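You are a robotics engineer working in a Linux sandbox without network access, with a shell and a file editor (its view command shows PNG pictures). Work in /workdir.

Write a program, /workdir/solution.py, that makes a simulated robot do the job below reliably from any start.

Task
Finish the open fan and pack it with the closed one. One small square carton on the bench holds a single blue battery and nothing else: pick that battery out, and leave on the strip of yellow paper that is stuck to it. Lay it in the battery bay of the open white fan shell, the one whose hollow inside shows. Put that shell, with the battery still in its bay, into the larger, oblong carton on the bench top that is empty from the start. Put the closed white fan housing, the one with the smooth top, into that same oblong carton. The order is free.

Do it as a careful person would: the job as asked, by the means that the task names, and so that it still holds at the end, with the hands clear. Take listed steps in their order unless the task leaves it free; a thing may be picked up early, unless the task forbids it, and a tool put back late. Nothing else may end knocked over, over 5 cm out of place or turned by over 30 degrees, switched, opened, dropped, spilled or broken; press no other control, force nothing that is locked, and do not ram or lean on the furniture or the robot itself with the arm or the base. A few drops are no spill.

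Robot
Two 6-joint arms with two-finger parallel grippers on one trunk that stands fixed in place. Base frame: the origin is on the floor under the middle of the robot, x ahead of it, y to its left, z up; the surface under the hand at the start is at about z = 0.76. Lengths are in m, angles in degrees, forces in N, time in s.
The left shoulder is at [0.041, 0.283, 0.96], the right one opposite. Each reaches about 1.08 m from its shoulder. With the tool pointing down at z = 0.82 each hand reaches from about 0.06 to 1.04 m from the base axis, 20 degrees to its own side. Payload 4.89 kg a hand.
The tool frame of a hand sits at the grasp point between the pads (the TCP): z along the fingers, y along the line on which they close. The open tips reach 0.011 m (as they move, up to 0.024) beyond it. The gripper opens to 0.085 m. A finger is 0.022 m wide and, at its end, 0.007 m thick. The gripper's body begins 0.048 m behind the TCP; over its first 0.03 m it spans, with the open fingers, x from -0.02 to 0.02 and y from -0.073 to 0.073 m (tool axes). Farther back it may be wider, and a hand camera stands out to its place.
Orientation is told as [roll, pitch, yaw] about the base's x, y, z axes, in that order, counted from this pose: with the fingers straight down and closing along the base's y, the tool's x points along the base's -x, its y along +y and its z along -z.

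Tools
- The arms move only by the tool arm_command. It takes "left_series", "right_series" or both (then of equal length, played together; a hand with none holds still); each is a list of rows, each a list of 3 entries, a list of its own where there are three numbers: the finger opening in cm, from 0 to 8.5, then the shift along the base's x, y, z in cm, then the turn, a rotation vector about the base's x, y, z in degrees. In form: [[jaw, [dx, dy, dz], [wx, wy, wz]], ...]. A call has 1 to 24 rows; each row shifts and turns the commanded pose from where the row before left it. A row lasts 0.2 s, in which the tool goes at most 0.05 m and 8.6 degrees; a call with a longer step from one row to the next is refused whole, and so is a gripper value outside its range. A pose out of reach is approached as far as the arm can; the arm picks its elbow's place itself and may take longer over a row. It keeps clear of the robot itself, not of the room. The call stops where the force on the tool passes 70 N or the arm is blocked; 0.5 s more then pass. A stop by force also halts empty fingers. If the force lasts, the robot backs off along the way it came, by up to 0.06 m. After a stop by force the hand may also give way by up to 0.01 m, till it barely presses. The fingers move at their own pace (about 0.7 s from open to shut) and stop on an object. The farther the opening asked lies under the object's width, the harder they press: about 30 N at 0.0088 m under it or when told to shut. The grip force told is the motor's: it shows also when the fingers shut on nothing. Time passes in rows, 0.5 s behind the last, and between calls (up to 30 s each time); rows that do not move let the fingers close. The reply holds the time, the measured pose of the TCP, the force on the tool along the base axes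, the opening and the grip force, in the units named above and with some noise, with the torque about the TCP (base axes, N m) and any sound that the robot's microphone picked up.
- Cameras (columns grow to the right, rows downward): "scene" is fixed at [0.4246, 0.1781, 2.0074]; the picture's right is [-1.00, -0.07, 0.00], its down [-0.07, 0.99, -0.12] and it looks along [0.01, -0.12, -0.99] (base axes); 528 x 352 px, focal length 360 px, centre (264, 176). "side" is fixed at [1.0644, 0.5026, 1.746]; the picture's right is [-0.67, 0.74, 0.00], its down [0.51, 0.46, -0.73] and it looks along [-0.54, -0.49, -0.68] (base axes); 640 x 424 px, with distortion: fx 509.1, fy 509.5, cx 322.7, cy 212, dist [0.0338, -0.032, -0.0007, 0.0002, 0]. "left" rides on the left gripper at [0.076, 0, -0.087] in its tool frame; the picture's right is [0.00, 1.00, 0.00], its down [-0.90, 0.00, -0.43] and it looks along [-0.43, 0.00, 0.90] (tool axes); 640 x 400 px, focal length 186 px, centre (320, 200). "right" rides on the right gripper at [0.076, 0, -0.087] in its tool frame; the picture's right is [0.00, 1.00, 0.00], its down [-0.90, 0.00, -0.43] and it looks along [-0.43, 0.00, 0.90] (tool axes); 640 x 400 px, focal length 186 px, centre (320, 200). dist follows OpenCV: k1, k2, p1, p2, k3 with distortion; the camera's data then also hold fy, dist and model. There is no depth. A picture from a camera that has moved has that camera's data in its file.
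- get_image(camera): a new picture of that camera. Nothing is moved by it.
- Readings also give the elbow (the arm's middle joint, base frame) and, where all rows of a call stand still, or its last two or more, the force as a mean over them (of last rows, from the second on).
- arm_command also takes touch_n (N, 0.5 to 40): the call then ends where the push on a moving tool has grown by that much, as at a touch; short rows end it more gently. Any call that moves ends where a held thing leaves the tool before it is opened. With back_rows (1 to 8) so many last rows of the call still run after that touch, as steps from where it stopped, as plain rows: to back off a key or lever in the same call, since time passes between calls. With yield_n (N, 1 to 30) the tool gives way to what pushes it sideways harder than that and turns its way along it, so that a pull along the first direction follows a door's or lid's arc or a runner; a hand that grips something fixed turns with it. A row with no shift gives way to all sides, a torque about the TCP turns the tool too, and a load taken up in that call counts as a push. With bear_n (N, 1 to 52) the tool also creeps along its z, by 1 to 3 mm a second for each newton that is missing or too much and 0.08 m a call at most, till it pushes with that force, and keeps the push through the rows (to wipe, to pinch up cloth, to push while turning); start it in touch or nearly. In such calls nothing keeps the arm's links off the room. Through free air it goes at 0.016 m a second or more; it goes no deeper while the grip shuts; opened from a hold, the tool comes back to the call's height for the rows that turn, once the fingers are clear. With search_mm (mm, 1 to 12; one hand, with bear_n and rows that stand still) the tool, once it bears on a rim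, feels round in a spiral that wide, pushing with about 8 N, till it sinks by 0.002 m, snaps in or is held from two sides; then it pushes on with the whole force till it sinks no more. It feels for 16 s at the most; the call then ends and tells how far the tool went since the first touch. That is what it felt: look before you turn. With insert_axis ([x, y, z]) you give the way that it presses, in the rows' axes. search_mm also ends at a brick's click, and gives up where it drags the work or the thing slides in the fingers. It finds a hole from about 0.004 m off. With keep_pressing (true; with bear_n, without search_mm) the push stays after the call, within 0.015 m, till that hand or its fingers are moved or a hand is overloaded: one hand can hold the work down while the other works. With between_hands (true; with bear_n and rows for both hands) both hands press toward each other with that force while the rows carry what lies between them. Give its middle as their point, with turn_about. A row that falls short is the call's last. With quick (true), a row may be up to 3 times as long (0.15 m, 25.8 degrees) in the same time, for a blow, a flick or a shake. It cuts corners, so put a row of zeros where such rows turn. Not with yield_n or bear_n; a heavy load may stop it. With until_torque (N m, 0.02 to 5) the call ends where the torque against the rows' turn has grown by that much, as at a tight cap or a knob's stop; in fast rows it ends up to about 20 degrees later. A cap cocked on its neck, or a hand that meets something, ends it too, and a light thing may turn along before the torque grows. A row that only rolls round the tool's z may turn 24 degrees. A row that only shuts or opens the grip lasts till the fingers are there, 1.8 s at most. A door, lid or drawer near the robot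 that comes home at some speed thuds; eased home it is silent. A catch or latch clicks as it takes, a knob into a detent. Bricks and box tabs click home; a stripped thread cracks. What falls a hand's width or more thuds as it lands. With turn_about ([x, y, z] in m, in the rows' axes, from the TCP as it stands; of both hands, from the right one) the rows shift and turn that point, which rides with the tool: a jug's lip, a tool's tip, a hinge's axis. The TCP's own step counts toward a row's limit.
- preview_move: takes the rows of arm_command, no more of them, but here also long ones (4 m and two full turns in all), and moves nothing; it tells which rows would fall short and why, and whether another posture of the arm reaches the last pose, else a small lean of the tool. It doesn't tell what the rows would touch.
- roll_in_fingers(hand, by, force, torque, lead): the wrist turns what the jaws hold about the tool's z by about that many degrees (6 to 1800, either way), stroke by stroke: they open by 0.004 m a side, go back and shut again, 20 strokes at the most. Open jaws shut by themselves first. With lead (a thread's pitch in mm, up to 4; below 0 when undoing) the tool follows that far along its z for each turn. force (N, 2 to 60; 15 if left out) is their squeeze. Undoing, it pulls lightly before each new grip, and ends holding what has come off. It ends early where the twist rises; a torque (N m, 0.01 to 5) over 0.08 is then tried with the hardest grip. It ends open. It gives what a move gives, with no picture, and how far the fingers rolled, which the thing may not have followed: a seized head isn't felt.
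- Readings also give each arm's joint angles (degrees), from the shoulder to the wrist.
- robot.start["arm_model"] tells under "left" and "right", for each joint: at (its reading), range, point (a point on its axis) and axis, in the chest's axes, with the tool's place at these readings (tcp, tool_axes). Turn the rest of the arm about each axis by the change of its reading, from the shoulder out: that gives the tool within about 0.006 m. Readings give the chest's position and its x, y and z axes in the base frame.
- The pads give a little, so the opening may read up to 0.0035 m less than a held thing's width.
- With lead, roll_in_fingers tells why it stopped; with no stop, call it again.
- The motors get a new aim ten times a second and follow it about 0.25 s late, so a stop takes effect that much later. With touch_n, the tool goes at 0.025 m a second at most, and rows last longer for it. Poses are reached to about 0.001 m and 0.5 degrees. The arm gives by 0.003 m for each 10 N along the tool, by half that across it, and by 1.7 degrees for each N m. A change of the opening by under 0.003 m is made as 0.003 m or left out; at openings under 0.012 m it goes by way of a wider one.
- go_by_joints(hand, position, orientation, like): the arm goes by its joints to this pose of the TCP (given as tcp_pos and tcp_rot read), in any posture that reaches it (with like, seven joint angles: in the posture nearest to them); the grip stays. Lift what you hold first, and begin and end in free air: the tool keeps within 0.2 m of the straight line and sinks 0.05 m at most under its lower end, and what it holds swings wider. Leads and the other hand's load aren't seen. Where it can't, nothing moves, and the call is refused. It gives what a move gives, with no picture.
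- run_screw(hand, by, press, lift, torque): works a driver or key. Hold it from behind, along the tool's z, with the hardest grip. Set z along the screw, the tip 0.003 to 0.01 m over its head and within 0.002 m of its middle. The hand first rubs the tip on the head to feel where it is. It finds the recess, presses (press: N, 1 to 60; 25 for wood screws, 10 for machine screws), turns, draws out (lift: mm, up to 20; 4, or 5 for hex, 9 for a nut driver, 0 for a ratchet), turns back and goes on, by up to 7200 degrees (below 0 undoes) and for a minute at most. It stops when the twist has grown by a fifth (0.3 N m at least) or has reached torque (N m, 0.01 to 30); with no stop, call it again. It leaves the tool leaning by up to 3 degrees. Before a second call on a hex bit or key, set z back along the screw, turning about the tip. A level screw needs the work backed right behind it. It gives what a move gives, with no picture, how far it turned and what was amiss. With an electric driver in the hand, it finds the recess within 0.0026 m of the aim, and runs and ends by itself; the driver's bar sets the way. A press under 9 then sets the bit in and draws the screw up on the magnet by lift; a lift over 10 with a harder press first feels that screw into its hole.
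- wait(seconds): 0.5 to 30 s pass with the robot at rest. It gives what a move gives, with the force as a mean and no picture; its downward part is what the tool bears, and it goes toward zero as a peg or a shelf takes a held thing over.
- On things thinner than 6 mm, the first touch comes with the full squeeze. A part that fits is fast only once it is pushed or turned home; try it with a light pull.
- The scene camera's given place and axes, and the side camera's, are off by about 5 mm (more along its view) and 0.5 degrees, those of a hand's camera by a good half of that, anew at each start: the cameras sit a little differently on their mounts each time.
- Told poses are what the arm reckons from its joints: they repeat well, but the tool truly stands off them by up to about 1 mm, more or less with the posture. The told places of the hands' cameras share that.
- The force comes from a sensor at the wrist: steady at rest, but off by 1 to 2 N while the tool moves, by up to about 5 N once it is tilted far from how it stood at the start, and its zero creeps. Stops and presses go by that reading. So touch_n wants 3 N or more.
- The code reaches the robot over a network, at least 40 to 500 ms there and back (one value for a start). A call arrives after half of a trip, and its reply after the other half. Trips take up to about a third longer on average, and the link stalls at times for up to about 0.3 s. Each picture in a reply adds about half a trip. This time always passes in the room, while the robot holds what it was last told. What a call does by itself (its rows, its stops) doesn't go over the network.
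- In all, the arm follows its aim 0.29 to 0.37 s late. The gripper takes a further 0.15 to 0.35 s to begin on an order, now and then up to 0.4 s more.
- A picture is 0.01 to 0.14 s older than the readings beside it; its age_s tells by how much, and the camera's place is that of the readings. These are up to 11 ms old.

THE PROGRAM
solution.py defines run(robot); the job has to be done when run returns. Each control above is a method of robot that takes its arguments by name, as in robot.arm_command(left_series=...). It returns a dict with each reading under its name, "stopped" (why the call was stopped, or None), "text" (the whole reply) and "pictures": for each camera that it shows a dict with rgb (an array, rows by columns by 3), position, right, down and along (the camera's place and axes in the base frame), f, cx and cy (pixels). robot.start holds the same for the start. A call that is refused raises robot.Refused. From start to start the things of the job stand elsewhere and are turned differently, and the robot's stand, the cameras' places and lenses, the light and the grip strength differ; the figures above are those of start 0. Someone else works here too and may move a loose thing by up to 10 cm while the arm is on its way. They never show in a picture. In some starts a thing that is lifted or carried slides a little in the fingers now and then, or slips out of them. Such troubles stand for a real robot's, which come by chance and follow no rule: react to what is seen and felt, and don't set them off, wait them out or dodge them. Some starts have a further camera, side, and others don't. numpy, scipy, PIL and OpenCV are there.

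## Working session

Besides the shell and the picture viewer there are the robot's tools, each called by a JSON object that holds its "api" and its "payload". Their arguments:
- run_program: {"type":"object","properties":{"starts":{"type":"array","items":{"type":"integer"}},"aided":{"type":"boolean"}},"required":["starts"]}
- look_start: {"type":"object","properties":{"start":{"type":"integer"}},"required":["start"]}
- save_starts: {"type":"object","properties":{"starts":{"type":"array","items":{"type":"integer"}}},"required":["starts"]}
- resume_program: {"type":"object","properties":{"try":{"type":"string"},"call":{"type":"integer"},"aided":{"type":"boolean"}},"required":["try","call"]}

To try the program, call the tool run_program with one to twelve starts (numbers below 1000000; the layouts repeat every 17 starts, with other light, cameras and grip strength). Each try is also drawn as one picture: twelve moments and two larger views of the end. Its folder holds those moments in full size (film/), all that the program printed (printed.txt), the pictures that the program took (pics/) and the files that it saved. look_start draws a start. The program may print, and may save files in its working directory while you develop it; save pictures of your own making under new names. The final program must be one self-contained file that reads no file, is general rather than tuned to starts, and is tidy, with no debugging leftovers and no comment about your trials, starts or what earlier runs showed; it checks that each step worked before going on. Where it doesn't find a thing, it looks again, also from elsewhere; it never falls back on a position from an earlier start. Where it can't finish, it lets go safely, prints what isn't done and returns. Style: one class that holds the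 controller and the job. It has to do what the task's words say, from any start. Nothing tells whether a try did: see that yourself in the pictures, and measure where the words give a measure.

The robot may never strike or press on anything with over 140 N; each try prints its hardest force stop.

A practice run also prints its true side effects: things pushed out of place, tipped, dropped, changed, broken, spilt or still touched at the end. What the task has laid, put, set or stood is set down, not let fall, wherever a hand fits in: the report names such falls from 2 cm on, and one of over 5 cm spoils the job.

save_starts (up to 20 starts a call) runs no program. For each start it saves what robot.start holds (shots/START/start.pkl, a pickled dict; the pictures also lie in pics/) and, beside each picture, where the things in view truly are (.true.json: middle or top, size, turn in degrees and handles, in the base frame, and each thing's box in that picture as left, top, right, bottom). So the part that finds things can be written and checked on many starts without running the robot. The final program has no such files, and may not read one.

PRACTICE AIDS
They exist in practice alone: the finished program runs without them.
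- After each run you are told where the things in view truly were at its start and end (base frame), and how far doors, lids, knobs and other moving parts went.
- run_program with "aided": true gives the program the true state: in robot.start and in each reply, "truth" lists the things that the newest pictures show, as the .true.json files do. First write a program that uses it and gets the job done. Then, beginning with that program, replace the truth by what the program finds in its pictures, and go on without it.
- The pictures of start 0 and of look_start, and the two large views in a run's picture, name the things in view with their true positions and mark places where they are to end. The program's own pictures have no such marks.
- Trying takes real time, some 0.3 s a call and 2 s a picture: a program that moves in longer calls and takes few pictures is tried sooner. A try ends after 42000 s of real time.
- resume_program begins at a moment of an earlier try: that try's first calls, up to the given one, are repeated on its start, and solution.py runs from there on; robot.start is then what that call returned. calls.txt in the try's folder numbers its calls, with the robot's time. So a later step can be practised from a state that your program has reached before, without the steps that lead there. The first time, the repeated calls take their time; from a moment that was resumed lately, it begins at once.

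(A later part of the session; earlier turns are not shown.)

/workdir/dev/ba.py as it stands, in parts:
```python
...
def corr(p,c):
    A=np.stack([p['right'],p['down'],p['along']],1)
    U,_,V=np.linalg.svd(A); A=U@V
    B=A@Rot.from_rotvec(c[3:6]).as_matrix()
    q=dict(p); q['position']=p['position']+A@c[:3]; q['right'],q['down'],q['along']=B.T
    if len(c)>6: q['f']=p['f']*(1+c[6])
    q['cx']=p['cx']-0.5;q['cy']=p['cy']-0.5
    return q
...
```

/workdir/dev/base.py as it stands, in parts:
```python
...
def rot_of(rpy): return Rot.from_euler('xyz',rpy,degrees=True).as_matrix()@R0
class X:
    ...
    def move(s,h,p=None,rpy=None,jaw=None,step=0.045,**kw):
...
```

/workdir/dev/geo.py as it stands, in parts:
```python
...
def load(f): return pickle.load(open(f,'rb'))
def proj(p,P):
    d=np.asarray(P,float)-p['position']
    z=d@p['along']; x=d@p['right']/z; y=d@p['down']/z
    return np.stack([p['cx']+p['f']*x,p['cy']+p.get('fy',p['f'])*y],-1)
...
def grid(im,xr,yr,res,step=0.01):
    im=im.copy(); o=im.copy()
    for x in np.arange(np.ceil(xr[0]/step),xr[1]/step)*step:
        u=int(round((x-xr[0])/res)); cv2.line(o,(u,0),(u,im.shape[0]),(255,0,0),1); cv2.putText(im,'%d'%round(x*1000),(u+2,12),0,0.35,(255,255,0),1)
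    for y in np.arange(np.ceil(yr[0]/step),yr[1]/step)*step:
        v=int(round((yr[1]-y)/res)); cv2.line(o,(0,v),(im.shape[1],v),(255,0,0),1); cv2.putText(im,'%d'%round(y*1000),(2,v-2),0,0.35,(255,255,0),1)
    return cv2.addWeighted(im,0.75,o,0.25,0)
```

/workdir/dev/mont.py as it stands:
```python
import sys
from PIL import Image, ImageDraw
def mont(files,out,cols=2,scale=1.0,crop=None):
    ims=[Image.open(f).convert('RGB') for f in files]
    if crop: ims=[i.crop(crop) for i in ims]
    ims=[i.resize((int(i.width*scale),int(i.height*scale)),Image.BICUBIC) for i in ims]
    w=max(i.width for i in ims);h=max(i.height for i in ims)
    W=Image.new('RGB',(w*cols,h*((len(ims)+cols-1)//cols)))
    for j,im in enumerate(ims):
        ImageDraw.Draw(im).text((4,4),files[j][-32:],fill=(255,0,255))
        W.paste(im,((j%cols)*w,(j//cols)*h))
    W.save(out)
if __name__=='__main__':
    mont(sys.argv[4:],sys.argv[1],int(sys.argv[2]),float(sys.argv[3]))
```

{"api": "run_program", "payload": {"starts": [0], "aided": true}}

```text
start 0: the program ran to its end; ended at 103 s after 77 calls; force stops 0; side effects: none; picture: runs/004_start0/film.png
truly, at the start (base frame, m): taped coiled-lead battery middle [0.401, -0.24, 0.774], turned 0.0 degrees; battery bay top [0.42, -0.01, 0.762], turned 0.0 degrees; fan shell middle [0.427, -0.016, 0.773], turned 0.0 degrees; torn carton middle [0.368, 0.321, 0.797], turned 114.0 degrees; closed fan housing middle [0.867, -0.276, 0.771], turned -73.0 degrees; battery lead middle [0.589, -0.269, 0.763]; battery lead middle [0.584, -0.537, 0.762]; fan wheel middle [0.497, -0.01, 0.772], turned to 0.0 degrees (shut 0.0, open 360.0); battery middle [0.491, -0.543, 0.769], turned -5.0 degrees; release sheet middle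 [0.44, -0.503, 0.76], its own corners [[0.392, -0.4, 0.76], [0.351, -0.575, 0.761], [0.488, -0.606, 0.762], [0.528, -0.431, 0.76]], 100% lying open; battery middle [0.494, -0.572, 0.769], turned 6.0 degrees
truly, at the end (base frame, m): taped coiled-lead battery middle [0.407, -0.026, 0.771], turned 6.0 degrees; battery bay top [0.421, -0.026, 0.762], turned 6.0 degrees; fan shell middle [0.428, -0.031, 0.773], turned 6.0 degrees; torn carton middle [0.369, 0.319, 0.797], turned 114.0 degrees; closed fan housing middle [0.386, 0.282, 0.777], turned 24.0 degrees; fan wheel middle [0.447, 0.316, 0.776], turned to -0.3 degrees (shut 0.0, open 360.0); parts bin middle [0.539, 0.58, 0.793], turned -90.0 degrees; fan wheel middle [0.497, -0.018, 0.772], turned to -2.7 degrees (shut 0.0, open 360.0)
truly, parts that move: fan wheel turns from 0 (shut) to 360 (open) degrees: 0 at the start, -2.7 to 0 on the way, 0 at the end; fan wheel turns from 0 (shut) to 360 (open) degrees: -0.3 at the start, -0.3 to -0.3 on the way, -0.3 at the end; fan wheel turns from 0 (shut) to 360 (open) degrees: -2.7 at the start, -2.7 to -2.7 on the way, -2.7 at the end; fan wheel turns from 0 (shut) to 360 (open) degrees: -0.3 at the start, -0.3 to -0.3 on the way, -0.3 at the end; fan wheel turns from 0 (shut) to 360 (open) degrees: -0.3 at the start, -0.3 to -0.3 on the way, -0.3 at the end
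 [0.428, -0.031, 0.773] 6.0 0 [0.76, 0.786]
[59.5, 51.9, 0.0, 51.5, 103.4, 89.9, 35.4]
mv r [0.3583, 0.3509, 0.7861] 24.1 0.0437 0.1 stopped in row 3 (right hand): the force on the tool changed by as muc
   T d-lead battery [0.407, -0.026, 0.771] 6.0 90 [0.762, 0.78]
   T fan shell [0.428, -0.031, 0.773] 6.0 0 [0.76, 0.786]
   T torn carton [0.368, 0.321, 0.797] 114.0 0 [0.76, 0.835]
jaw 5.6 0.0562 0.0 [-0.42, 0.18, 0.12] [-0.03, -0.09, 0.01] [0.3582, 0.3508, 0.7861] None
   T d-lead battery [0.407, -0.026, 0.771] 6.0 90 [0.762, 0.78]
   T fan shell [0.428, -0.031, 0.773] 6.0 0 [0.76, 0.786]
   T torn carton [0.368, 0.321, 0.797] 114.0 0 [0.76, 0.835]
mv r [0.3586, 0.3501, 0.9201] 24.1 0.0562 0.1 
   T d-lead battery [0.407, -0.026, 0.771] 6.0 90 [0.762, 0.78]
   T fan shell [0.428, -0.031, 0.773] 6.0 0 [0.76, 0.786]
   T torn carton [0.368, 0.321, 0.797] 114.0 0 [0.76, 0.835]
mv r [0.5999, 0.0004, 0.9202] 0.0 0.0703 0.1 
   T ed fan housing [0.867, -0.276, 0.771] -73.0 0 [0.758, 0.783]
mv r [0.8737, -0.2783, 0.8503] -73.1 0.0703 0.1 
   T ed fan housing [0.867, -0.276, 0.771] -73.0 0 [0.758, 0.783]
mv r [0.8733, -0.277, 0.8502] -73.0 0.0703 0.1 
mv r [0.8735, -0.2771, 0.7852] -72.9 0.0703 0.1 
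jaw 4.3 0.0505 17.2 [-0.17, 0.14, 0.27] [-0.04, 0.0, 0.01] [0.8735, -0.2771, 0.7853] None
   T ed fan housing [0.867, -0.276, 0.771] -73.0 0 [0.758, 0.783]
mv r [0.8739, -0.2771, 0.8904] -73.0 0.0505 17.7 
   T ed fan housing [0.868, -0.276, 0.875] -73.0 0 [0.862, 0.888]
jaw 4.3 0.0505 17.9 [-0.19, -0.26, -1.38] [0.05, -0.05, 0.0] [0.8738, -0.277, 0.8902] None
mv r [0.3851, 0.2895, 0.8901] 24.3 0.0505 17.6 
   T ed fan housing [0.385, 0.283, 0.876] 24.0 0 [0.862, 0.889]
mv r [0.386, 0.2886, 0.7924] 24.2 0.0505 17.4 stopped in row 3 (right hand): the force on the tool changed by as muc
   T d-lead battery [0.407, -0.026, 0.771] 6.0 90 [0.762, 0.78]
   T fan shell [0.428, -0.031, 0.773] 6.0 0 [0.76, 0.786]
   T torn carton [0.368, 0.321, 0.797] 114.0 0 [0.76, 0.835]
   T ed fan housing [0.386, 0.283, 0.778] 24.0 1 [0.765, 0.791]
jaw 5.5 0.0547 0.0 [-0.93, 0.28, -0.49] [0.01, -0.11, 0.02] [0.3861, 0.2887, 0.7928] None
   T ed fan housing [0.386, 0.282, 0.777] 24.0 0 [0.764, 0.789]
mv r [0.3861, 0.288, 0.9197] 23.7 0.0547 0.1 
   T d-lead battery [0.407, -0.026, 0.771] 6.0 90 [0.762, 0.78]
   T fan shell [0.428, -0.031, 0.773] 6.0 0 [0.76, 0.786]
   T torn carton [0.369, 0.319, 0.797] 114.0 0 [0.76, 0.835]
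   T ed fan housing [0.386, 0.282, 0.777] 24.0 0 [0.764, 0.789]
```

```bash
cd /workdir; sed -n 12,40p runs/004_start0/printed.txt | cut -c1-150; python3 - <<'E'
import sys; sys.path.insert(0,'/workdir/dev')
from ba import *
from base import rot_of
R='/workdir/runs/004_start0/'
xr=(-0.085,0.085);yr=(-0.035,0.12);res=0.0003
ims=[]
for j in (8.5,6,1.8):
    p=load(R+f'g_{j}.pkl')['pic']; st=load(R+f'gs_{j}.pkl'); t=np.array(st['right_tcp_pos']); A=rot_of(st['right_tcp_rot'])
    X,Z=np.meshgrid(np.arange(xr[0],xr[1],res),np.arange(yr[1],yr[0],-res))
    P=t+X[...,None]*A[:,1]-Z[...,None]*A[:,2]-0.011*A[:,0]
    uv=(proj(p,P)-0.5).astype(np.float32); o=cv2.remap(p['rgb'],uv[...,0],uv[...,1],cv2.INTER_CUBIC)
    o=(255*(o/255.)**0.6).astype(np.uint8)
    ims.append(grid(o,xr,yr,res))
cv2.imwrite('/workdir/dev/t1.png',np.hstack(ims)[:,:,::-1])
from mont import mont
mont([R+f'{n}.png' for n in ['b6','s0','h2']],'/workdir/dev/t2.png',3,1.4,(160,20,480,340))
E
```

```text
mv r [0.4003, -0.2398, 0.8992] 0.0 0.0285 0.1 
mv r [0.401, -0.2395, 0.7939] 0.0 0.0285 0.0 
jaw 1.0 0.0179 25.3 [-0.4, -0.03, -0.14] [0.01, -0.08, 0.0] [0.401, -0.2394, 0.7939] None
mv r [0.4015, -0.2405, 0.8902] 0.0 0.0179 25.3 
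mv r [0.4177, -0.0094, 0.8894] 0.0 0.0179 25.9 
mv r [0.4184, -0.0106, 0.8207] 0.0 0.0179 25.2 
mv r [0.418, -0.0102, 0.7987] 0.0 0.0179 25.1 stopped in row 1 (right hand): the force on the tool changed by as muc
   T d-lead battery [0.418, -0.01, 0.779] 0.0 0 [0.769, 0.788]
   T fan shell [0.428, -0.016, 0.773] 0.0 0 [0.76, 0.786]
mv r [0.4179, -0.0103, 0.8015] 0.0 0.0179 25.3 
jaw 2.3 0.0224 0.0 [-0.42, 0.42, -0.32] [-0.09, -0.05, 0.0] [0.4179, -0.0102, 0.8016] None
   T d-lead battery [0.418, -0.01, 0.782] 0.0 0 [0.772, 0.792]
   T fan shell [0.427, -0.016, 0.776] 0.0 0 [0.762, 0.789]
mv r [0.4173, -0.0104, 0.8499] 0.0 0.0224 0.0 
   T d-lead battery [0.418, -0.01, 0.831] 0.0 0 [0.821, 0.84]
   T fan shell [0.427, -0.016, 0.824] 0.0 1 [0.811, 0.838]
jaw 6.4 0.0642 0.1 [-0.15, -0.08, -0.93] [0.04, 0.02, 0.0] [0.4173, -0.0101, 0.8505] None
mv r [0.4286, -0.0101, 0.797] 0.0 0.0642 0.3 stopped in row 2 (right hand): the force on the tool changed by as muc
jaw 4.3 0.0437 0.2 [-0.52, -0.85, 1.02] [0.01, -0.05, 0.02] [0.4286, -0.0103, 0.7975] None
   T d-lead battery [0.407, -0.025, 0.771] 6.0 91 [0.762, 0.78]
   T fan shell [0.428, -0.031, 0.773] 6.0 0 [0.76, 0.786]
mv r [0.4303, -0.0101, 0.8901] 0.0 0.0433 0.1 
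   T d-lead battery [0.407, -0.026, 0.771] 6.0 90 [0.762, 0.78]
   T fan shell [0.428, -0.031, 0.773] 6.0 0 [0.76, 0.786]
jaw 4.3 0.0433 0.0 [0.04, -0.3, -0.75] [0.05, 0.0, -0.01] [0.4301, -0.0101, 0.8897] None
mv r [0.3577, 0.3511, 0.8891] 24.2 0.0433 0.0 
   T d-lead battery [0.407, -0.026, 0.771] 6.0 90 [0.762, 0.78]
   T fan shell [0.428, -0.031, 0.773] 6.0 0 [0.76, 0.786]
[59.5, 51.9, 0.0, 51.5, 103.4, 89.9, 35.4]
```

View /workdir/dev/t1.png

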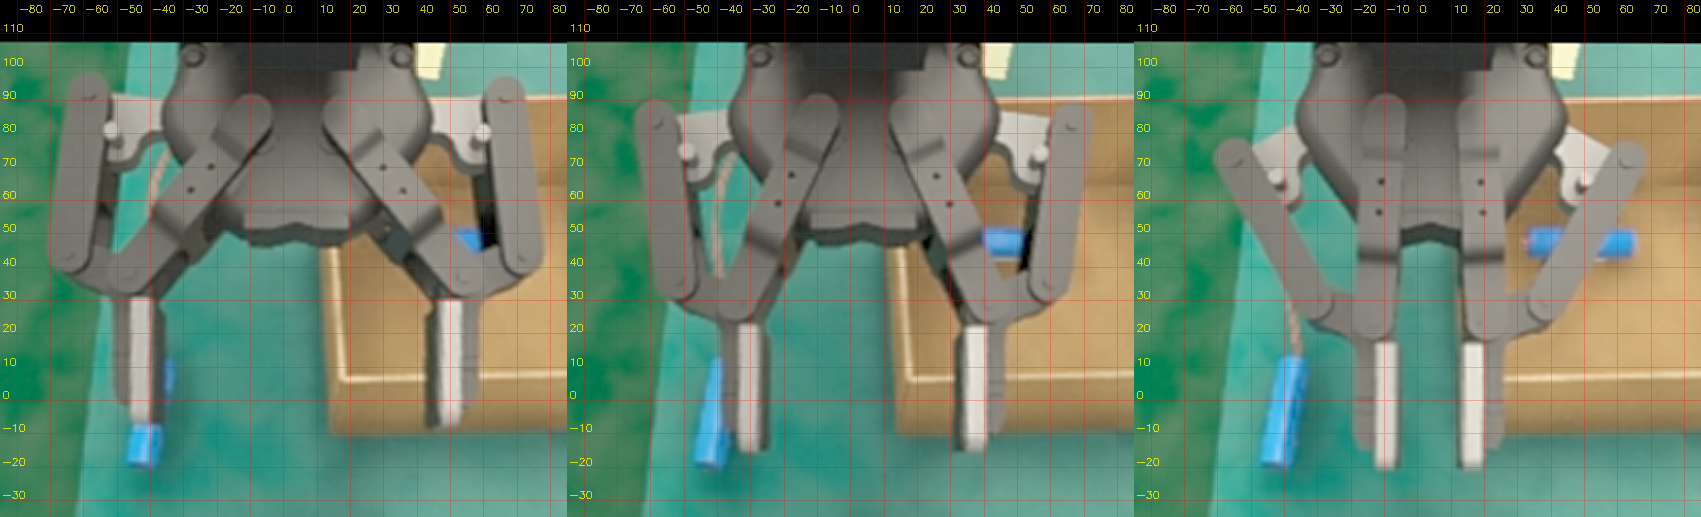

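View /workdir/dev/t2.png

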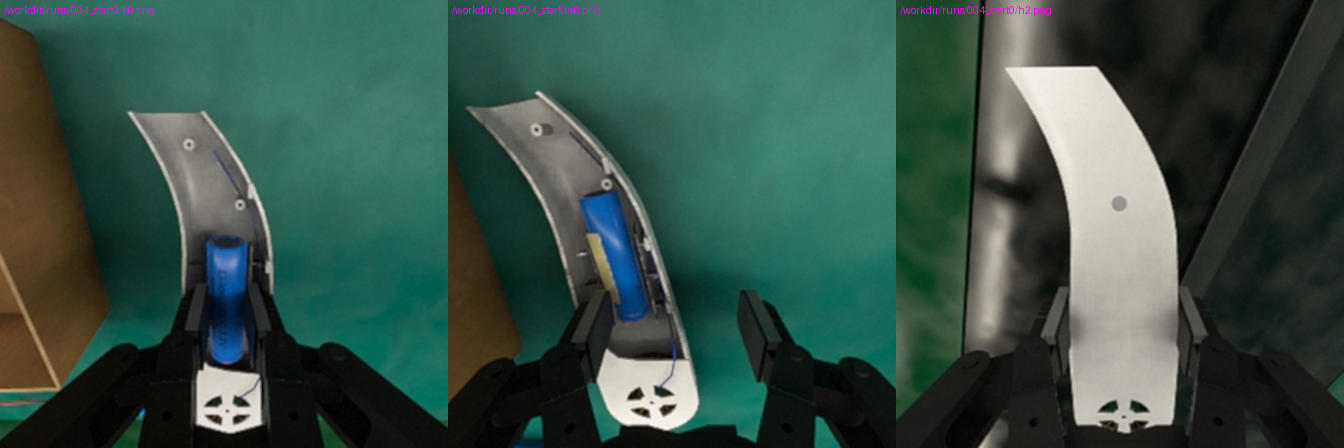

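```bash
cd /workdir; cat > dev/lay.py <<'E'
import json,glob,numpy as np
def layout(s):
    th={}
    for f in sorted(glob.glob(f'/workdir/shots/{s}/pics/*.true.json')):
        for t in json.load(open(f))['things']: th.setdefault(t['name'],t)
    return th
E
python3 - <<'E'
import sys; sys.path.insert(0,'/workdir/dev')
from lay import *; from geo import *
def tip(w): return 0.011+np.sqrt(0.0575**2-(w/2-0.0055)**2)-0.044
def sd(P,c,yaw,half):
    a=np.radians(yaw); d=P-c; q=np.abs(np.stack([d@[np.cos(a),np.sin(a)],d@[-np.sin(a),np.cos(a)]],-1))-half
    return np.linalg.norm(np.maximum(q,0),axis=-1)+np.minimum(q.max(-1),0)
for s in range(17):
    L=layout(s); b=np.array(L['battery bay']['top'][:2]); C=L['torn carton']; c=np.array(C['centre'][:2])
    out=[]
    for gx,span in ((0,0.05),(-0.03,0.06),(0.0,0.063),(0.03,0.064),(0.07,0.065)):
        P=b+np.array([[gx+dx,span] for dx in (-0.014,0,0.014)])
        out.append(sd(P,c,C['yaw'],np.array([0.1,0.12])).min())
    h=np.array(L['closed fan housing']['centre'][:2])
    print(s,np.round(np.array(out)*1000),'r carton %.3f housing %.3f'%(np.linalg.norm(c-[0.06,-0.42]),np.linalg.norm(h-[0.06,-0.42])),'head-carton',round(sd(b+np.array([0.077,0]),c,C['yaw'],np.array([0.1,0.12]))-0.028,3))
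p=load('shots/8/start.pkl')['pictures']['right']; r=ray(p,np.array([133.,178])); print(p['position']+r*(0.76-p['position'][2])/r[2])
p=load('shots/3/start.pkl')['pictures']['scene']; r=ray(p,np.array([487.,506-352])); print(p['position']+r*(0.76-p['position'][2])/r[2])
E
```

```text
0 [172. 151. 160. 172. 187.] r carton 0.802 housing 0.820 head-carton 0.227
1 [35. 25. 22. 25. 29.] r carton 0.757 housing 0.684 head-carton 0.068
2 [99. 93. 86. 85. 96.] r carton 0.803 housing 0.643 head-carton 0.135
3 [20. 14.  7.  3. -3.] r carton 0.699 housing 0.685 head-carton 0.034
4 [178. 174. 165. 163. 164.] r carton 0.829 housing 0.787 head-carton 0.203
5 [ 9.  9. -4. -7. 17.] r carton 0.656 housing 0.806 head-carton 0.04
6 [242. 235. 229. 226. 223.] r carton 0.922 housing 0.766 head-carton 0.26
7 [35. 25. 22. 36. 72.] r carton 0.655 housing 0.778 head-carton 0.096
8 [18.  9.  5.  3.  1.] r carton 0.688 housing 0.759 head-carton 0.038
9 [164. 164. 151. 145. 144.] r carton 0.808 housing 0.702 head-carton 0.182
10 [  1.  -8. -10.   6.  28.] r carton 0.668 housing 0.757 head-carton 0.065
11 [ 69.  47.  59.  79. 106.] r carton 0.688 housing 0.747 head-carton 0.139
12 [128. 127. 115. 106.  96.] r carton 0.747 housing 0.748 head-carton 0.133
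13 [159. 166. 147. 134. 127.] r carton 0.850 housing 0.715 head-carton 0.164
14 [43. 49. 31. 16. 14.] r carton 0.706 housing 0.648 head-carton 0.054
15 [202. 183. 189. 197. 208.] r carton 0.816 housing 0.796 head-carton 0.248
16 [51. 30. 42. 66. 98.] r carton 0.698 housing 0.841 head-carton 0.124
[ 0.61328549 -0.96749393  0.76      ]
[0.59978438 0.67563251 0.76      ]
```

```bash
cd /workdir; cat dev/base.py > solution.py; cat >> solution.py <<'E'
B='taped coiled-lead battery';S='fan shell';H='closed fan housing';C='torn carton'
def run(robot):
    x=X(robot); K={}
    def upd(r):
        for t in r['truth']: K[t['name']]=t
    def snap(n):
        r=x.r.get_image(camera='right'); upd(r)
        pickle.dump({'pic':r['pictures']['right'],'truth':dict(K),'st':{k:v for k,v in x.st.items() if k not in('pictures','truth')}},open(f'a_{n}.pkl','wb'))
    def look(n,c,yaw,z,back=0.0):
        a=np.radians(yaw); Hh=z+0.087-0.78
        d=0.076-0.12*Hh+back
        x.move('right',[c[0]+d*np.cos(a),c[1]+d*np.sin(a),z],[0,0,yaw]); snap(n)
    upd(robot.start)
    x.move('left',[0.25,0.7,1.1],[0,0,0])
    x.move('right',[0.78,-0.35,1.10],[0,0,0]); snap('C')
    x.move('right',[0.46,-0.22,1.12],[0,0,0]); snap('A')
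    x.move('right',[0.46,0.16,1.12],[0,0,0]); snap('B')
    s=K[S]['centre']
    look('s1',s,0,0.88); look('s2',s,80,0.88); x.move('right',None,[0,0,0]); look('s3',s,-80,0.88)
    look('bat',K[B]['centre'],0,0.875,-0.02)
    y=K[H]['yaw']; y=(y+90)%180-90
    look('h',K[H]['centre'],y,0.875,-0.02)
E
sed -i "s/^        print('mv'.*/        if s.st['stopped']: print(s.st['stopped'])/" solution.py
```

```text
(no output)
```

{"api": "run_program", "payload": {"starts": [18,20,22,24,25,27,28,31,33,40], "aided": true}}

```text
start 18: the program ran to its end; ended at 32 s after 18 calls; force stops 0; side effects: none; picture: runs/005_start18/film.png
truly, at the start (base frame, m): taped coiled-lead battery middle [0.402, -0.24, 0.774], turned 0.0 degrees; battery bay top [0.421, -0.01, 0.762], turned 0.0 degrees; fan shell middle [0.428, -0.016, 0.773], turned 0.0 degrees; torn carton middle [0.486, 0.206, 0.797], turned -173.0 degrees; closed fan housing middle [0.688, -0.148, 0.772], turned 57.0 degrees; battery lead middle [0.589, -0.269, 0.763]; battery lead middle [0.584, -0.537, 0.762]; battery middle [0.491, -0.543, 0.769], turned -5.0 degrees; battery middle [0.494, -0.572, 0.769], turned 6.0 degrees; release sheet middle [0.44, -0.503, 0.76], its own corners [[0.392, -0.4, 0.76], [0.352, -0.575, 0.761], [0.488, -0.606, 0.762], [0.528, -0.431, 0.76]], 100% lying open; battery lead middle [0.546, -0.633, 0.762]; fan wheel middle [0.497, -0.01, 0.772], turned to 0.0 degrees (shut 0.0, open 360.0); battery middle [0.585, -0.12, 0.769], turned -96.0 degrees; small carton middle [0.385, -0.205, 0.798], turned -88.0 degrees
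truly, at the end (base frame, m): taped coiled-lead battery middle [0.402, -0.24, 0.774], turned 0.0 degrees; battery bay top [0.421, -0.01, 0.762], turned 0.0 degrees; fan shell middle [0.428, -0.016, 0.773], turned 0.0 degrees; torn carton middle [0.486, 0.206, 0.797], turned -173.0 degrees; closed fan housing middle [0.688, -0.148, 0.772], turned 57.0 degrees; fan wheel middle [0.721, -0.087, 0.771], turned to -0.0 degrees (shut 0.0, open 360.0); battery middle [0.585, -0.12, 0.769], turned -96.0 degrees; battery lead middle [0.589, -0.269, 0.763]; fan wheel middle [0.497, -0.01, 0.772], turned to 0.0 degrees (shut 0.0, open 360.0); small carton middle [0.385, -0.205, 0.798], turned -88.0 degrees; parts bin middle [0.539, 0.58, 0.793], turned -90.0 degrees; battery lead middle [0.584, -0.537, 0.762]
truly, parts that move: fan wheel turns from 0 (shut) to 360 (open) degrees: 0 at the start, 0 to 0 on the way, 0 at the end; fan wheel turns from 0 (shut) to 360 (open) degrees: 0 at the start, 0 to 0 on the way, 0 at the end; fan wheel turns from 0 (shut) to 360 (open) degrees: -0 at the start, -0 to -0 on the way, -0 at the end

start 20: the program ran to its end; ended at 27 s after 18 calls; force stops 0; side effects: none; picture: runs/005_start20/film.png
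truly, at the start (base frame, m): taped coiled-lead battery middle [0.401, -0.24, 0.774], turned 0.0 degrees; battery bay top [0.42, -0.01, 0.762], turned 0.0 degrees; fan shell middle [0.427, -0.016, 0.773], turned 0.0 degrees; torn carton middle [0.451, 0.159, 0.797], turned -97.0 degrees; closed fan housing middle [0.684, -0.137, 0.772], turned -133.0 degrees; battery lead middle [0.589, -0.269, 0.763]; fan wheel middle [0.641, -0.192, 0.772], turned to -0.0 degrees (shut 0.0, open 360.0); battery middle [0.585, -0.12, 0.769], turned -96.0 degrees; small carton middle [0.385, -0.205, 0.798], turned -88.0 degrees; fan wheel middle [0.497, -0.01, 0.772], turned to 0.0 degrees (shut 0.0, open 360.0); release sheet middle [0.44, -0.503, 0.76], its own corners [[0.392, -0.4, 0.76], [0.351, -0.575, 0.761], [0.488, -0.606, 0.762], [0.528, -0.431, 0.76]], 100% lying open; battery lead middle [0.584, -0.537, 0.762]; battery middle [0.491, -0.543, 0.769], turned -5.0 degrees; battery middle [0.494, -0.572, 0.769], turned 6.0 degrees
truly, at the end (base frame, m): taped coiled-lead battery middle [0.401, -0.24, 0.774], turned 0.0 degrees; battery bay top [0.42, -0.01, 0.762], turned 0.0 degrees; fan shell middle [0.427, -0.016, 0.773], turned 0.0 degrees; torn carton middle [0.413, 0.251, 0.797], turned -98.0 degrees; closed fan housing middle [0.684, -0.137, 0.772], turned -133.0 degrees; fan wheel middle [0.641, -0.192, 0.772], turned to -0.0 degrees (shut 0.0, open 360.0); battery middle [0.585, -0.12, 0.769], turned -96.0 degrees; battery lead middle [0.589, -0.269, 0.763]; fan wheel middle [0.497, -0.01, 0.772], turned to 0.0 degrees (shut 0.0, open 360.0); small carton middle [0.385, -0.205, 0.798], turned -88.0 degrees; parts bin middle [0.539, 0.58, 0.793], turned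 -90.0 degrees
truly, parts that move: fan wheel turns from 0 (shut) to 360 (open) degrees: -0 at the start, -0 to -0 on the way, -0 at the end; fan wheel turns from 0 (shut) to 360 (open) degrees: 0 at the start, 0 to 0 on the way, 0 at the end; fan wheel turns from 0 (shut) to 360 (open) degrees: -0 at the start, -0 to -0 on the way, 0 at the end

start 22: the program ran to its end; ended at 29 s after 18 calls; force stops 0; side effects: none; picture: runs/005_start22/film.png
truly, at the start (base frame, m): taped coiled-lead battery middle [0.451, -0.29, 0.774], turned 0.0 degrees; battery bay top [0.47, -0.06, 0.762], turned 0.0 degrees; fan shell middle [0.477, -0.066, 0.773], turned 0.0 degrees; torn carton middle [0.423, 0.126, 0.797], turned -109.0 degrees; closed fan housing middle [0.855, -0.554, 0.772], turned -4.0 degrees; release sheet middle [0.49, -0.553, 0.76], its own corners [[0.442, -0.45, 0.76], [0.401, -0.625, 0.761], [0.538, -0.656, 0.762], [0.578, -0.481, 0.76]], 100% lying open; small carton middle [0.435, -0.255, 0.798], turned -88.0 degrees; battery middle [0.541, -0.593, 0.769], turned -5.0 degrees; battery middle [0.544, -0.622, 0.769], turned 6.0 degrees; fan wheel middle [0.547, -0.06, 0.772], turned to 0.0 degrees (shut 0.0, open 360.0); battery lead middle [0.639, -0.319, 0.763]; battery lead middle [0.634, -0.587, 0.762]; release sheet middle [0.443, -0.712, 0.76], its own corners [[0.408, -0.597, 0.76], [0.349, -0.788, 0.76], [0.478, -0.827, 0.76], [0.537, -0.636, 0.76]], 100% lying open; battery lead middle [0.595, -0.683, 0.762]; battery middle [0.635, -0.17, 0.769], turned -96.0 degrees
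truly, at the end (base frame, m): taped coiled-lead battery middle [0.451, -0.29, 0.774], turned 0.0 degrees; battery bay top [0.47, -0.06, 0.762], turned 0.0 degrees; fan shell middle [0.477, -0.066, 0.773], turned 0.0 degrees; torn carton middle [0.423, 0.126, 0.797], turned -109.0 degrees; closed fan housing middle [0.855, -0.554, 0.772], turned -4.0 degrees; fan wheel middle [0.925, -0.552, 0.77], turned to -0.0 degrees (shut 0.0, open 360.0); battery plug middle [0.728, -0.716, 0.761], turned 89.0 degrees; battery lead middle [0.634, -0.587, 0.762]; battery lead middle [0.595, -0.683, 0.762]; battery lead middle [0.639, -0.319, 0.763]; battery middle [0.541, -0.593, 0.769], turned -5.0 degrees; battery middle [0.544, -0.622, 0.769], turned 6.0 degrees; release sheet middle [0.49, -0.553, 0.76], its own corners [[0.442, -0.45, 0.76], [0.401, -0.625, 0.761], [0.538, -0.656, 0.762], [0.578, -0.481, 0.76]], 100% lying open; battery lead middle [0.613, -0.901, 0.81]
truly, parts that move: fan wheel turns from 0 (shut) to 360 (open) degrees: 0 at the start, 0 to 0 on the way, -0 at the end

start 24: the program ran to its end; ended at 33 s after 18 calls; force stops 0; side effects: none; picture: runs/005_start24/film.png
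truly, at the start (base frame, m): taped coiled-lead battery middle [0.401, -0.29, 0.774], turned 0.0 degrees; battery bay top [0.42, -0.06, 0.762], turned 0.0 degrees; fan shell middle [0.427, -0.066, 0.773], turned 0.0 degrees; torn carton middle [0.346, 0.169, 0.797], turned -17.0 degrees; closed fan housing middle [0.804, -0.647, 0.772], turned -44.0 degrees; battery middle [0.491, -0.593, 0.769], turned -5.0 degrees; battery middle [0.494, -0.622, 0.769], turned 6.0 degrees; battery lead middle [0.584, -0.587, 0.762]; release sheet middle [0.44, -0.553, 0.76], its own corners [[0.392, -0.45, 0.76], [0.351, -0.625, 0.761], [0.488, -0.656, 0.762], [0.528, -0.481, 0.76]], 100% lying open; fan wheel middle [0.497, -0.06, 0.772], turned to 0.0 degrees (shut 0.0, open 360.0); battery lead middle [0.545, -0.683, 0.762]; release sheet middle [0.393, -0.712, 0.76], its own corners [[0.358, -0.597, 0.76], [0.299, -0.788, 0.76], [0.428, -0.827, 0.76], [0.487, -0.636, 0.76]], 100% lying open; battery middle [0.585, -0.17, 0.769], turned -96.0 degrees; battery lead middle [0.589, -0.319, 0.763]; coiled-lead battery middle [0.52, -0.882, 0.803], turned -3.0 degrees; coiled-lead battery middle [0.45, -0.879, 0.799], turned 179.0 degrees
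truly, at the end (base frame, m): taped coiled-lead battery middle [0.401, -0.29, 0.774], turned 0.0 degrees; battery bay top [0.42, -0.06, 0.762], turned 0.0 degrees; fan shell middle [0.427, -0.066, 0.773], turned 0.0 degrees; torn carton middle [0.346, 0.169, 0.797], turned -17.0 degrees; closed fan housing middle [0.804, -0.647, 0.772], turned -44.0 degrees; fan wheel middle [0.858, -0.692, 0.77], turned to 0.1 degrees (shut 0.0, open 360.0); battery plug middle [0.678, -0.716, 0.761], turned 89.0 degrees; battery lead middle [0.584, -0.587, 0.762]; battery lead middle [0.545, -0.683, 0.762]; battery middle [0.494, -0.622, 0.769], turned 6.0 degrees; battery lead middle [0.563, -0.901, 0.81]; battery middle [0.491, -0.593, 0.769], turned -5.0 degrees; coiled-lead battery middle [0.52, -0.882, 0.803], turned -3.0 degrees; coiled-lead battery middle [0.513, -0.902, 0.804], turned 177.0 degrees; coiled-lead battery middle [0.518, -0.921, 0.804], turned -3.0 degrees; battery lead middle [0.53, -0.959, 0.834]
truly, parts that move: fan wheel turns from 0 (shut) to 360 (open) degrees: 0 at the start, 0 to 0.1 on the way, 0.1 at the end

start 25: the program ran to its end; ended at 33 s after 18 calls; force stops 0; side effects: none; picture: runs/005_start25/film.png
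truly, at the start (base frame, m): taped coiled-lead battery middle [0.402, -0.24, 0.774], turned 0.0 degrees; battery bay top [0.421, -0.01, 0.762], turned 0.0 degrees; fan shell middle [0.428, -0.016, 0.773], turned 0.0 degrees; torn carton middle [0.398, 0.179, 0.797], turned 178.0 degrees; closed fan housing middle [0.814, -0.51, 0.772], turned 29.0 degrees; battery middle [0.491, -0.543, 0.769], turned -5.0 degrees; battery lead middle [0.584, -0.537, 0.762]; release sheet middle [0.44, -0.503, 0.76], its own corners [[0.392, -0.4, 0.76], [0.352, -0.575, 0.761], [0.488, -0.606, 0.762], [0.528, -0.431, 0.76]], 100% lying open; battery lead middle [0.589, -0.269, 0.763]; battery middle [0.494, -0.572, 0.769], turned 6.0 degrees; fan wheel middle [0.497, -0.01, 0.772], turned to 0.0 degrees (shut 0.0, open 360.0); battery lead middle [0.546, -0.633, 0.762]; small carton middle [0.385, -0.205, 0.798], turned -88.0 degrees; battery middle [0.585, -0.12, 0.769], turned -96.0 degrees; release sheet middle [0.393, -0.662, 0.76], its own corners [[0.358, -0.547, 0.76], [0.299, -0.738, 0.76], [0.428, -0.777, 0.76], [0.487, -0.586, 0.76]], 100% lying open
truly, at the end (base frame, m): taped coiled-lead battery middle [0.402, -0.24, 0.774], turned 0.0 degrees; battery bay top [0.421, -0.01, 0.762], turned 0.0 degrees; fan shell middle [0.428, -0.016, 0.773], turned 0.0 degrees; torn carton middle [0.489, 0.22, 0.797], turned 179.0 degrees; closed fan housing middle [0.814, -0.51, 0.772], turned 29.0 degrees; fan wheel middle [0.872, -0.471, 0.77], turned to 0.0 degrees (shut 0.0, open 360.0); battery lead middle [0.584, -0.537, 0.762]; battery lead middle [0.546, -0.633, 0.762]; battery lead middle [0.589, -0.269, 0.763]; battery middle [0.491, -0.543, 0.769], turned -5.0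 degrees; battery middle [0.494, -0.572, 0.769], turned 6.0 degrees; release sheet middle [0.44, -0.503, 0.76], its own corners [[0.392, -0.4, 0.76], [0.352, -0.575, 0.761], [0.488, -0.606, 0.762], [0.528, -0.431, 0.76]], 100% lying open; parts bin middle [0.539, 0.58, 0.793], turned -90.0 degrees
truly, parts that move: fan wheel turns from 0 (shut) to 360 (open) degrees: 0 at the start, 0 to 0 on the way, 0 at the end

start 27: the program ran to its end; ended at 33 s after 18 calls; force stops 0; side effects: none; picture: runs/005_start27/film.png
truly, at the start (base frame, m): taped coiled-lead battery middle [0.401, -0.29, 0.774], turned 0.0 degrees; battery bay top [0.42, -0.06, 0.762], turned 0.0 degrees; fan shell middle [0.427, -0.066, 0.773], turned 0.0 degrees; torn carton middle [0.437, 0.132, 0.797], turned 123.0 degrees; closed fan housing middle [0.8, -0.261, 0.772], turned -46.0 degrees; fan wheel middle [0.497, -0.06, 0.772], turned to 0.0 degrees (shut 0.0, open 360.0); battery lead middle [0.589, -0.319, 0.763]; battery lead middle [0.584, -0.587, 0.762]; battery middle [0.585, -0.17, 0.769], turned -96.0 degrees; battery middle [0.491, -0.593, 0.769], turned -5.0 degrees; battery middle [0.494, -0.622, 0.769], turned 6.0 degrees; fan wheel middle [0.852, -0.307, 0.77], turned to -0.0 degrees (shut 0.0, open 360.0); release sheet middle [0.44, -0.553, 0.76], its own corners [[0.392, -0.45, 0.76], [0.351, -0.625, 0.761], [0.488, -0.656, 0.762], [0.528, -0.481, 0.76]], 100% lying open; battery lead middle [0.545, -0.683, 0.762]
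truly, at the end (base frame, m): taped coiled-lead battery middle [0.401, -0.29, 0.774], turned 0.0 degrees; battery bay top [0.42, -0.06, 0.762], turned 0.0 degrees; fan shell middle [0.427, -0.066, 0.773], turned 0.0 degrees; torn carton middle [0.437, 0.132, 0.797], turned 123.0 degrees; closed fan housing middle [0.8, -0.261, 0.772], turned -46.0 degrees; fan wheel middle [0.852, -0.307, 0.77], turned to -0.0 degrees (shut 0.0, open 360.0); battery lead middle [0.589, -0.319, 0.763]; battery middle [0.585, -0.17, 0.769], turned -96.0 degrees; battery plug middle [0.633, -0.496, 0.761], turned 87.0 degrees; battery plug middle [0.567, -0.435, 0.762], turned -111.0 degrees; battery lead middle [0.584, -0.587, 0.762]; fan wheel middle [0.497, -0.06, 0.772], turned to 0.0 degrees (shut 0.0, open 360.0)
truly, parts that move: fan wheel turns from 0 (shut) to 360 (open) degrees: 0 at the start, 0 to 0 on the way, 0 at the end; fan wheel turns from 0 (shut) to 360 (open) degrees: -0 at the start, -0 to -0 on the way, -0 at the end; fan wheel turns from 0 (shut) to 360 (open) degrees: -0 at the start, -0 to -0 on the way, 0 at the end

start 28: the program ran to its end; ended at 31 s after 18 calls; force stops 0; side effects: none; picture: runs/005_start28/film.png
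truly, at the start (base frame, m): taped coiled-lead battery middle [0.401, -0.29, 0.774], turned 0.0 degrees; battery bay top [0.42, -0.06, 0.762], turned 0.0 degrees; fan shell middle [0.427, -0.066, 0.773], turned 0.0 degrees; torn carton middle [0.355, 0.202, 0.797], turned 44.0 degrees; closed fan housing middle [0.806, -0.461, 0.771], turned 110.0 degrees; battery lead middle [0.584, -0.587, 0.762]; battery middle [0.491, -0.593, 0.769], turned -5.0 degrees; battery lead middle [0.589, -0.319, 0.763]; battery middle [0.494, -0.622, 0.769], turned 6.0 degrees; release sheet middle [0.44, -0.553, 0.76], its own corners [[0.392, -0.45, 0.76], [0.351, -0.625, 0.761], [0.488, -0.656, 0.762], [0.528, -0.481, 0.76]], 100% lying open; fan wheel middle [0.777, -0.397, 0.77], turned to -0.0 degrees (shut 0.0, open 360.0); battery lead middle [0.545, -0.683, 0.762]; fan wheel middle [0.497, -0.06, 0.772], turned to 0.0 degrees (shut 0.0, open 360.0); small carton middle [0.385, -0.255, 0.798], turned -88.0 degrees; battery middle [0.585, -0.17, 0.769], turned -96.0 degrees; release sheet middle [0.393, -0.712, 0.76], its own corners [[0.358, -0.597, 0.76], [0.299, -0.788, 0.76], [0.428, -0.827, 0.76], [0.487, -0.636, 0.76]], 100% lying open
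truly, at the end (base frame, m): taped coiled-lead battery middle [0.401, -0.29, 0.774], turned 0.0 degrees; battery bay top [0.42, -0.06, 0.762], turned 0.0 degrees; fan shell middle [0.427, -0.066, 0.773], turned 0.0 degrees; torn carton middle [0.355, 0.202, 0.797], turned 44.0 degrees; closed fan housing middle [0.806, -0.461, 0.771], turned 110.0 degrees; fan wheel middle [0.777, -0.397, 0.77], turned to -0.0 degrees (shut 0.0, open 360.0); battery plug middle [0.633, -0.496, 0.761], turned 87.0 degrees; battery lead middle [0.584, -0.587, 0.762]; battery plug middle [0.567, -0.435, 0.762], turned -111.0 degrees; battery lead middle [0.589, -0.319, 0.763]; battery lead middle [0.545, -0.683, 0.762]; battery middle [0.491, -0.593, 0.769], turned -5.0 degrees; battery middle [0.494, -0.622, 0.769], turned 6.0 degrees; release sheet middle [0.44, -0.553, 0.76], its own corners [[0.392, -0.45, 0.76], [0.351, -0.625, 0.761], [0.488, -0.656, 0.762], [0.528, -0.481, 0.76]], 100% lying open; battery middle [0.585, -0.17, 0.769], turned -96.0 degrees
truly, parts that move: fan wheel turns from 0 (shut) to 360 (open) degrees: -0 at the start, -0 to -0 on the way, -0 at the end; fan wheel turns from 0 (shut) to 360 (open) degrees: 0 at the start, 0 to 0 on the way, 0 at the end; fan wheel turns from 0 (shut) to 360 (open) degrees: -0 at the start, -0 to -0 on the way, -0 at the end

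start 31: the program ran to its end; ended at 30 s after 18 calls; force stops 0; side effects: none; picture: runs/005_start31/film.png
truly, at the start (base frame, m): taped coiled-lead battery middle [0.401, -0.29, 0.774], turned 0.0 degrees; battery bay top [0.42, -0.06, 0.762], turned 0.0 degrees; fan shell middle [0.427, -0.066, 0.773], turned 0.0 degrees; torn carton middle [0.445, 0.172, 0.797], turned -30.0 degrees; closed fan housing middle [0.701, -0.513, 0.772], turned -76.0 degrees; fan wheel middle [0.497, -0.06, 0.772], turned to 0.0 degrees (shut 0.0, open 360.0); battery lead middle [0.589, -0.319, 0.763]; small carton middle [0.385, -0.255, 0.798], turned -88.0 degrees; battery middle [0.585, -0.17, 0.769], turned -96.0 degrees; release sheet middle [0.44, -0.553, 0.76], its own corners [[0.392, -0.45, 0.76], [0.351, -0.625, 0.761], [0.488, -0.656, 0.762], [0.528, -0.481, 0.76]], 100% lying open; battery middle [0.491, -0.593, 0.769], turned -5.0 degrees; battery lead middle [0.584, -0.587, 0.762]; battery middle [0.494, -0.622, 0.769], turned 6.0 degrees; fan wheel middle [0.723, -0.579, 0.771], turned to 0.0 degrees (shut 0.0, open 360.0); battery lead middle [0.545, -0.683, 0.762]
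truly, at the end (base frame, m): taped coiled-lead battery middle [0.401, -0.29, 0.774], turned 0.0 degrees; battery bay top [0.42, -0.06, 0.762], turned 0.0 degrees; fan shell middle [0.427, -0.066, 0.773], turned 0.0 degrees; torn carton middle [0.445, 0.172, 0.797], turned -30.0 degrees; closed fan housing middle [0.701, -0.513, 0.772], turned -76.0 degrees; fan wheel middle [0.723, -0.579, 0.771], turned to 0.0 degrees (shut 0.0, open 360.0); battery plug middle [0.633, -0.496, 0.761], turned 87.0 degrees; battery lead middle [0.584, -0.587, 0.762]; battery plug middle [0.567, -0.435, 0.762], turned -111.0 degrees; battery lead middle [0.545, -0.683, 0.762]; battery middle [0.491, -0.593, 0.769], turned -5.0 degrees; battery middle [0.494, -0.622, 0.769], turned 6.0 degrees; battery lead middle [0.589, -0.319, 0.763]; release sheet middle [0.44, -0.553, 0.76], its own corners [[0.392, -0.45, 0.76], [0.351, -0.625, 0.761], [0.488, -0.656, 0.762], [0.528, -0.481, 0.76]], 100% lying open; release sheet middle [0.393, -0.712, 0.76], its own corners [[0.358, -0.597, 0.76], [0.299, -0.788, 0.76], [0.428, -0.827, 0.76], [0.487, -0.636, 0.76]], 100% lying open; battery lead middle [0.563, -0.901, 0.81]
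truly, parts that move: fan wheel turns from 0 (shut) to 360 (open) degrees: 0 at the start, 0 to 0 on the way, 0 at the end; fan wheel turns from 0 (shut) to 360 (open) degrees: 0 at the start, 0 to 0 on the way, 0 at the end; fan wheel turns from 0 (shut) to 360 (open) degrees: 0 at the start, 0 to 0 on the way, 0 at the end

start 33: the program ran to its end; ended at 30 s after 18 calls; force stops 0; side effects: none; picture: runs/005_start33/film.png
truly, at the start (base frame, m): taped coiled-lead battery middle [0.452, -0.29, 0.774], turned 0.0 degrees; battery bay top [0.471, -0.06, 0.762], turned 0.0 degrees; fan shell middle [0.478, -0.066, 0.773], turned 0.0 degrees; torn carton middle [0.408, 0.185, 0.797], turned 146.0 degrees; closed fan housing middle [0.875, -0.212, 0.771], turned -81.0 degrees; fan wheel middle [0.547, -0.06, 0.772], turned to 0.0 degrees (shut 0.0, open 360.0); battery lead middle [0.639, -0.319, 0.763]; battery middle [0.541, -0.593, 0.769], turned -5.0 degrees; release sheet middle [0.49, -0.553, 0.76], its own corners [[0.442, -0.45, 0.76], [0.402, -0.625, 0.761], [0.538, -0.656, 0.762], [0.578, -0.481, 0.76]], 100% lying open; battery lead middle [0.634, -0.587, 0.762]; battery middle [0.544, -0.622, 0.769], turned 6.0 degrees; small carton middle [0.435, -0.255, 0.798], turned -88.0 degrees; battery lead middle [0.596, -0.683, 0.762]; battery middle [0.635, -0.17, 0.769], turned -96.0 degrees
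truly, at the end (base frame, m): taped coiled-lead battery middle [0.452, -0.29, 0.774], turned 0.0 degrees; battery bay top [0.471, -0.06, 0.762], turned 0.0 degrees; fan shell middle [0.478, -0.066, 0.773], turned 0.0 degrees; torn carton middle [0.408, 0.185, 0.797], turned 146.0 degrees; closed fan housing middle [0.875, -0.212, 0.771], turned -81.0 degrees; fan wheel middle [0.891, -0.28, 0.77], turned to 0.0 degrees (shut 0.0, open 360.0); battery lead middle [0.639, -0.319, 0.763]; battery middle [0.635, -0.17, 0.769], turned -96.0 degrees; fan wheel middle [0.547, -0.06, 0.772], turned to 0.0 degrees (shut 0.0, open 360.0); battery lead middle [0.634, -0.587, 0.762]
truly, parts that move: fan wheel turns from 0 (shut) to 360 (open) degrees: 0 at the start, 0 to 0 on the way, 0 at the end; fan wheel turns from 0 (shut) to 360 (open) degrees: 0 at the start, 0 to 0 on the way, 0 at the end; fan wheel turns from 0 (shut) to 360 (open) degrees: 0 at the start, 0 to 0 on the way, 0 at the end

start 40: the program ran to its end; ended at 29 s after 18 calls; force stops 0; side effects: none; picture: runs/005_start40/film.png
truly, at the start (base frame, m): taped coiled-lead battery middle [0.401, -0.24, 0.774], turned 0.0 degrees; battery bay top [0.42, -0.01, 0.762], turned 0.0 degrees; fan shell middle [0.427, -0.016, 0.773], turned 0.0 degrees; torn carton middle [0.523, 0.377, 0.797], turned 86.0 degrees; closed fan housing middle [0.772, -0.137, 0.771], turned 92.0 degrees; battery lead middle [0.589, -0.269, 0.763]; battery middle [0.585, -0.12, 0.769], turned -96.0 degrees; small carton middle [0.385, -0.205, 0.798], turned -88.0 degrees; fan wheel middle [0.764, -0.068, 0.77], turned to 0.1 degrees (shut 0.0, open 360.0); fan wheel middle [0.497, -0.01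, 0.772], turned to 0.0 degrees (shut 0.0, open 360.0)
truly, at the end (base frame, m): taped coiled-lead battery middle [0.401, -0.24, 0.774], turned 0.0 degrees; battery bay top [0.42, -0.01, 0.762], turned 0.0 degrees; fan shell middle [0.427, -0.016, 0.773], turned 0.0 degrees; torn carton middle [0.523, 0.377, 0.797], turned 86.0 degrees; closed fan housing middle [0.772, -0.137, 0.771], turned 92.0 degrees; fan wheel middle [0.764, -0.068, 0.77], turned to 0.1 degrees (shut 0.0, open 360.0); battery middle [0.585, -0.12, 0.769], turned -96.0 degrees; battery lead middle [0.589, -0.269, 0.763]; fan wheel middle [0.497, -0.01, 0.772], turned to 0.0 degrees (shut 0.0, open 360.0); small carton middle [0.385, -0.205, 0.798], turned -88.0 degrees; battery lead middle [0.584, -0.537, 0.762]; parts bin middle [0.539, 0.58, 0.793], turned -90.0 degrees
truly, parts that move: fan wheel turns from 0 (shut) to 360 (open) degrees: 0.1 at the start, 0.1 to 0.1 on the way, 0.1 at the end; fan wheel turns from 0 (shut) to 360 (open) degrees: 0 at the start, 0 to 0 on the way, 0 at the end; fan wheel turns from 0 (shut) to 360 (open) degrees: 0.1 at the start, 0 to 0.1 on the way, 0 at the end
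```

```bash
cd /workdir
python3 - <<'E'
import sys; sys.path.insert(0,'/workdir/dev')
from ba import *
from scipy.ndimage import map_coordinates
R='/workdir/runs/002_start0/'; c=np.load(R+'cal.npy')
P={n:corr(load(R+n+'.pkl')['pic'],c) for n in ['a_sh_lo','a_sh_lo2','a_sh_y90','a_sh_y80','a_sh_mid','a_sh_lo3','a_h_lo','a_h_lo2','a_h_mid']}
def edge(p,o,yaw,x,z,y0,y1):
    ys=np.linspace(y0,y1,400); a=np.radians(yaw)
    uv=proj(p,np.stack([o[0]+x*np.cos(a)-ys*np.sin(a),o[1]+x*np.sin(a)+ys*np.cos(a),ys*0+z],1))
    if uv[:,1].min()<0: return np.nan
    v=map_coordinates(cv2.GaussianBlur(p['rgb'][...,0].astype(np.float32),(0,0),0.6),uv.T[::-1],order=3)
    g=-np.gradient(v); return ys[np.argmax(g)]
for name,o,yaw,A,Bs in (('shell',(0.4202,-0.01),0,'a_sh_lo2',['a_sh_y90','a_sh_y80']),('hous',(0.867+0.006*0.956-0.007*0.292,-0.276+0.006*0.292+0.007*0.956),-73,'a_h_lo2',['a_h_lo','a_h_mid'])):
  print(name)
  for x in np.arange(-0.085,0.08,0.015):
    out=[]
    for B in Bs:
        zs=np.arange(0.765,0.79,0.0005)
        g=np.interp(x,[-0.091,-0.06,-0.03,0,0.077],[-0.009,0.011,0.02,0.024,0.028])
        d=[edge(P[A],o,yaw,x,z,g-0.008,g+0.008)-edge(P[B],o,yaw,x,z,g-0.008,g+0.008) for z in zs]
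        i=np.argmin(np.abs(d)); out+= [zs[i],edge(P[A],o,yaw,x,zs[i],g-0.008,g+0.008)]
    print(round(x*1000),np.round(np.array(out)*1000,1))
E
```

```text
shell
-85 [774.5  -3.5 774.5  -3.5]
-70 [776.    7.3 776.5   7.3]
-55 [778.5  15.  778.5  15. ]
-40 [779.5  19.7 780.5  19.5]
-25 [780.5  21.7 780.   21.8]
-10 [781.   23.1 782.5  22.9]
5 [781.   24.8 781.5  24.7]
20 [782.   25.9 783.   25.8]
35 [783.   27.  783.5  26.9]
50 [783.   28.  783.5  27.8]
65 [784.   28.2 783.5  28.2]
80 [784.   28.  783.   28.4]
hous
-85 [773.   -5.2 772.5  -5.1]
-70 [775.    5.8 774.5   5.9]
-55 [777.   13.6 776.5  13.7]
-40 [778.5  18.5 778.5  18.5]
-25 [780.   20.8 779.5  20.9]
-10 [781.5  22.  781.   22. ]
5 [781.5  23.9 781.   24. ]
20 [782.   25.1 781.5  25.2]
35 [782.   26.  781.5  26.2]
50 [781.5  26.5 781.   26.6]
65 [781.5  27.  781.5  27. ]
80 [767.   30.7 780.5  27.6]
```

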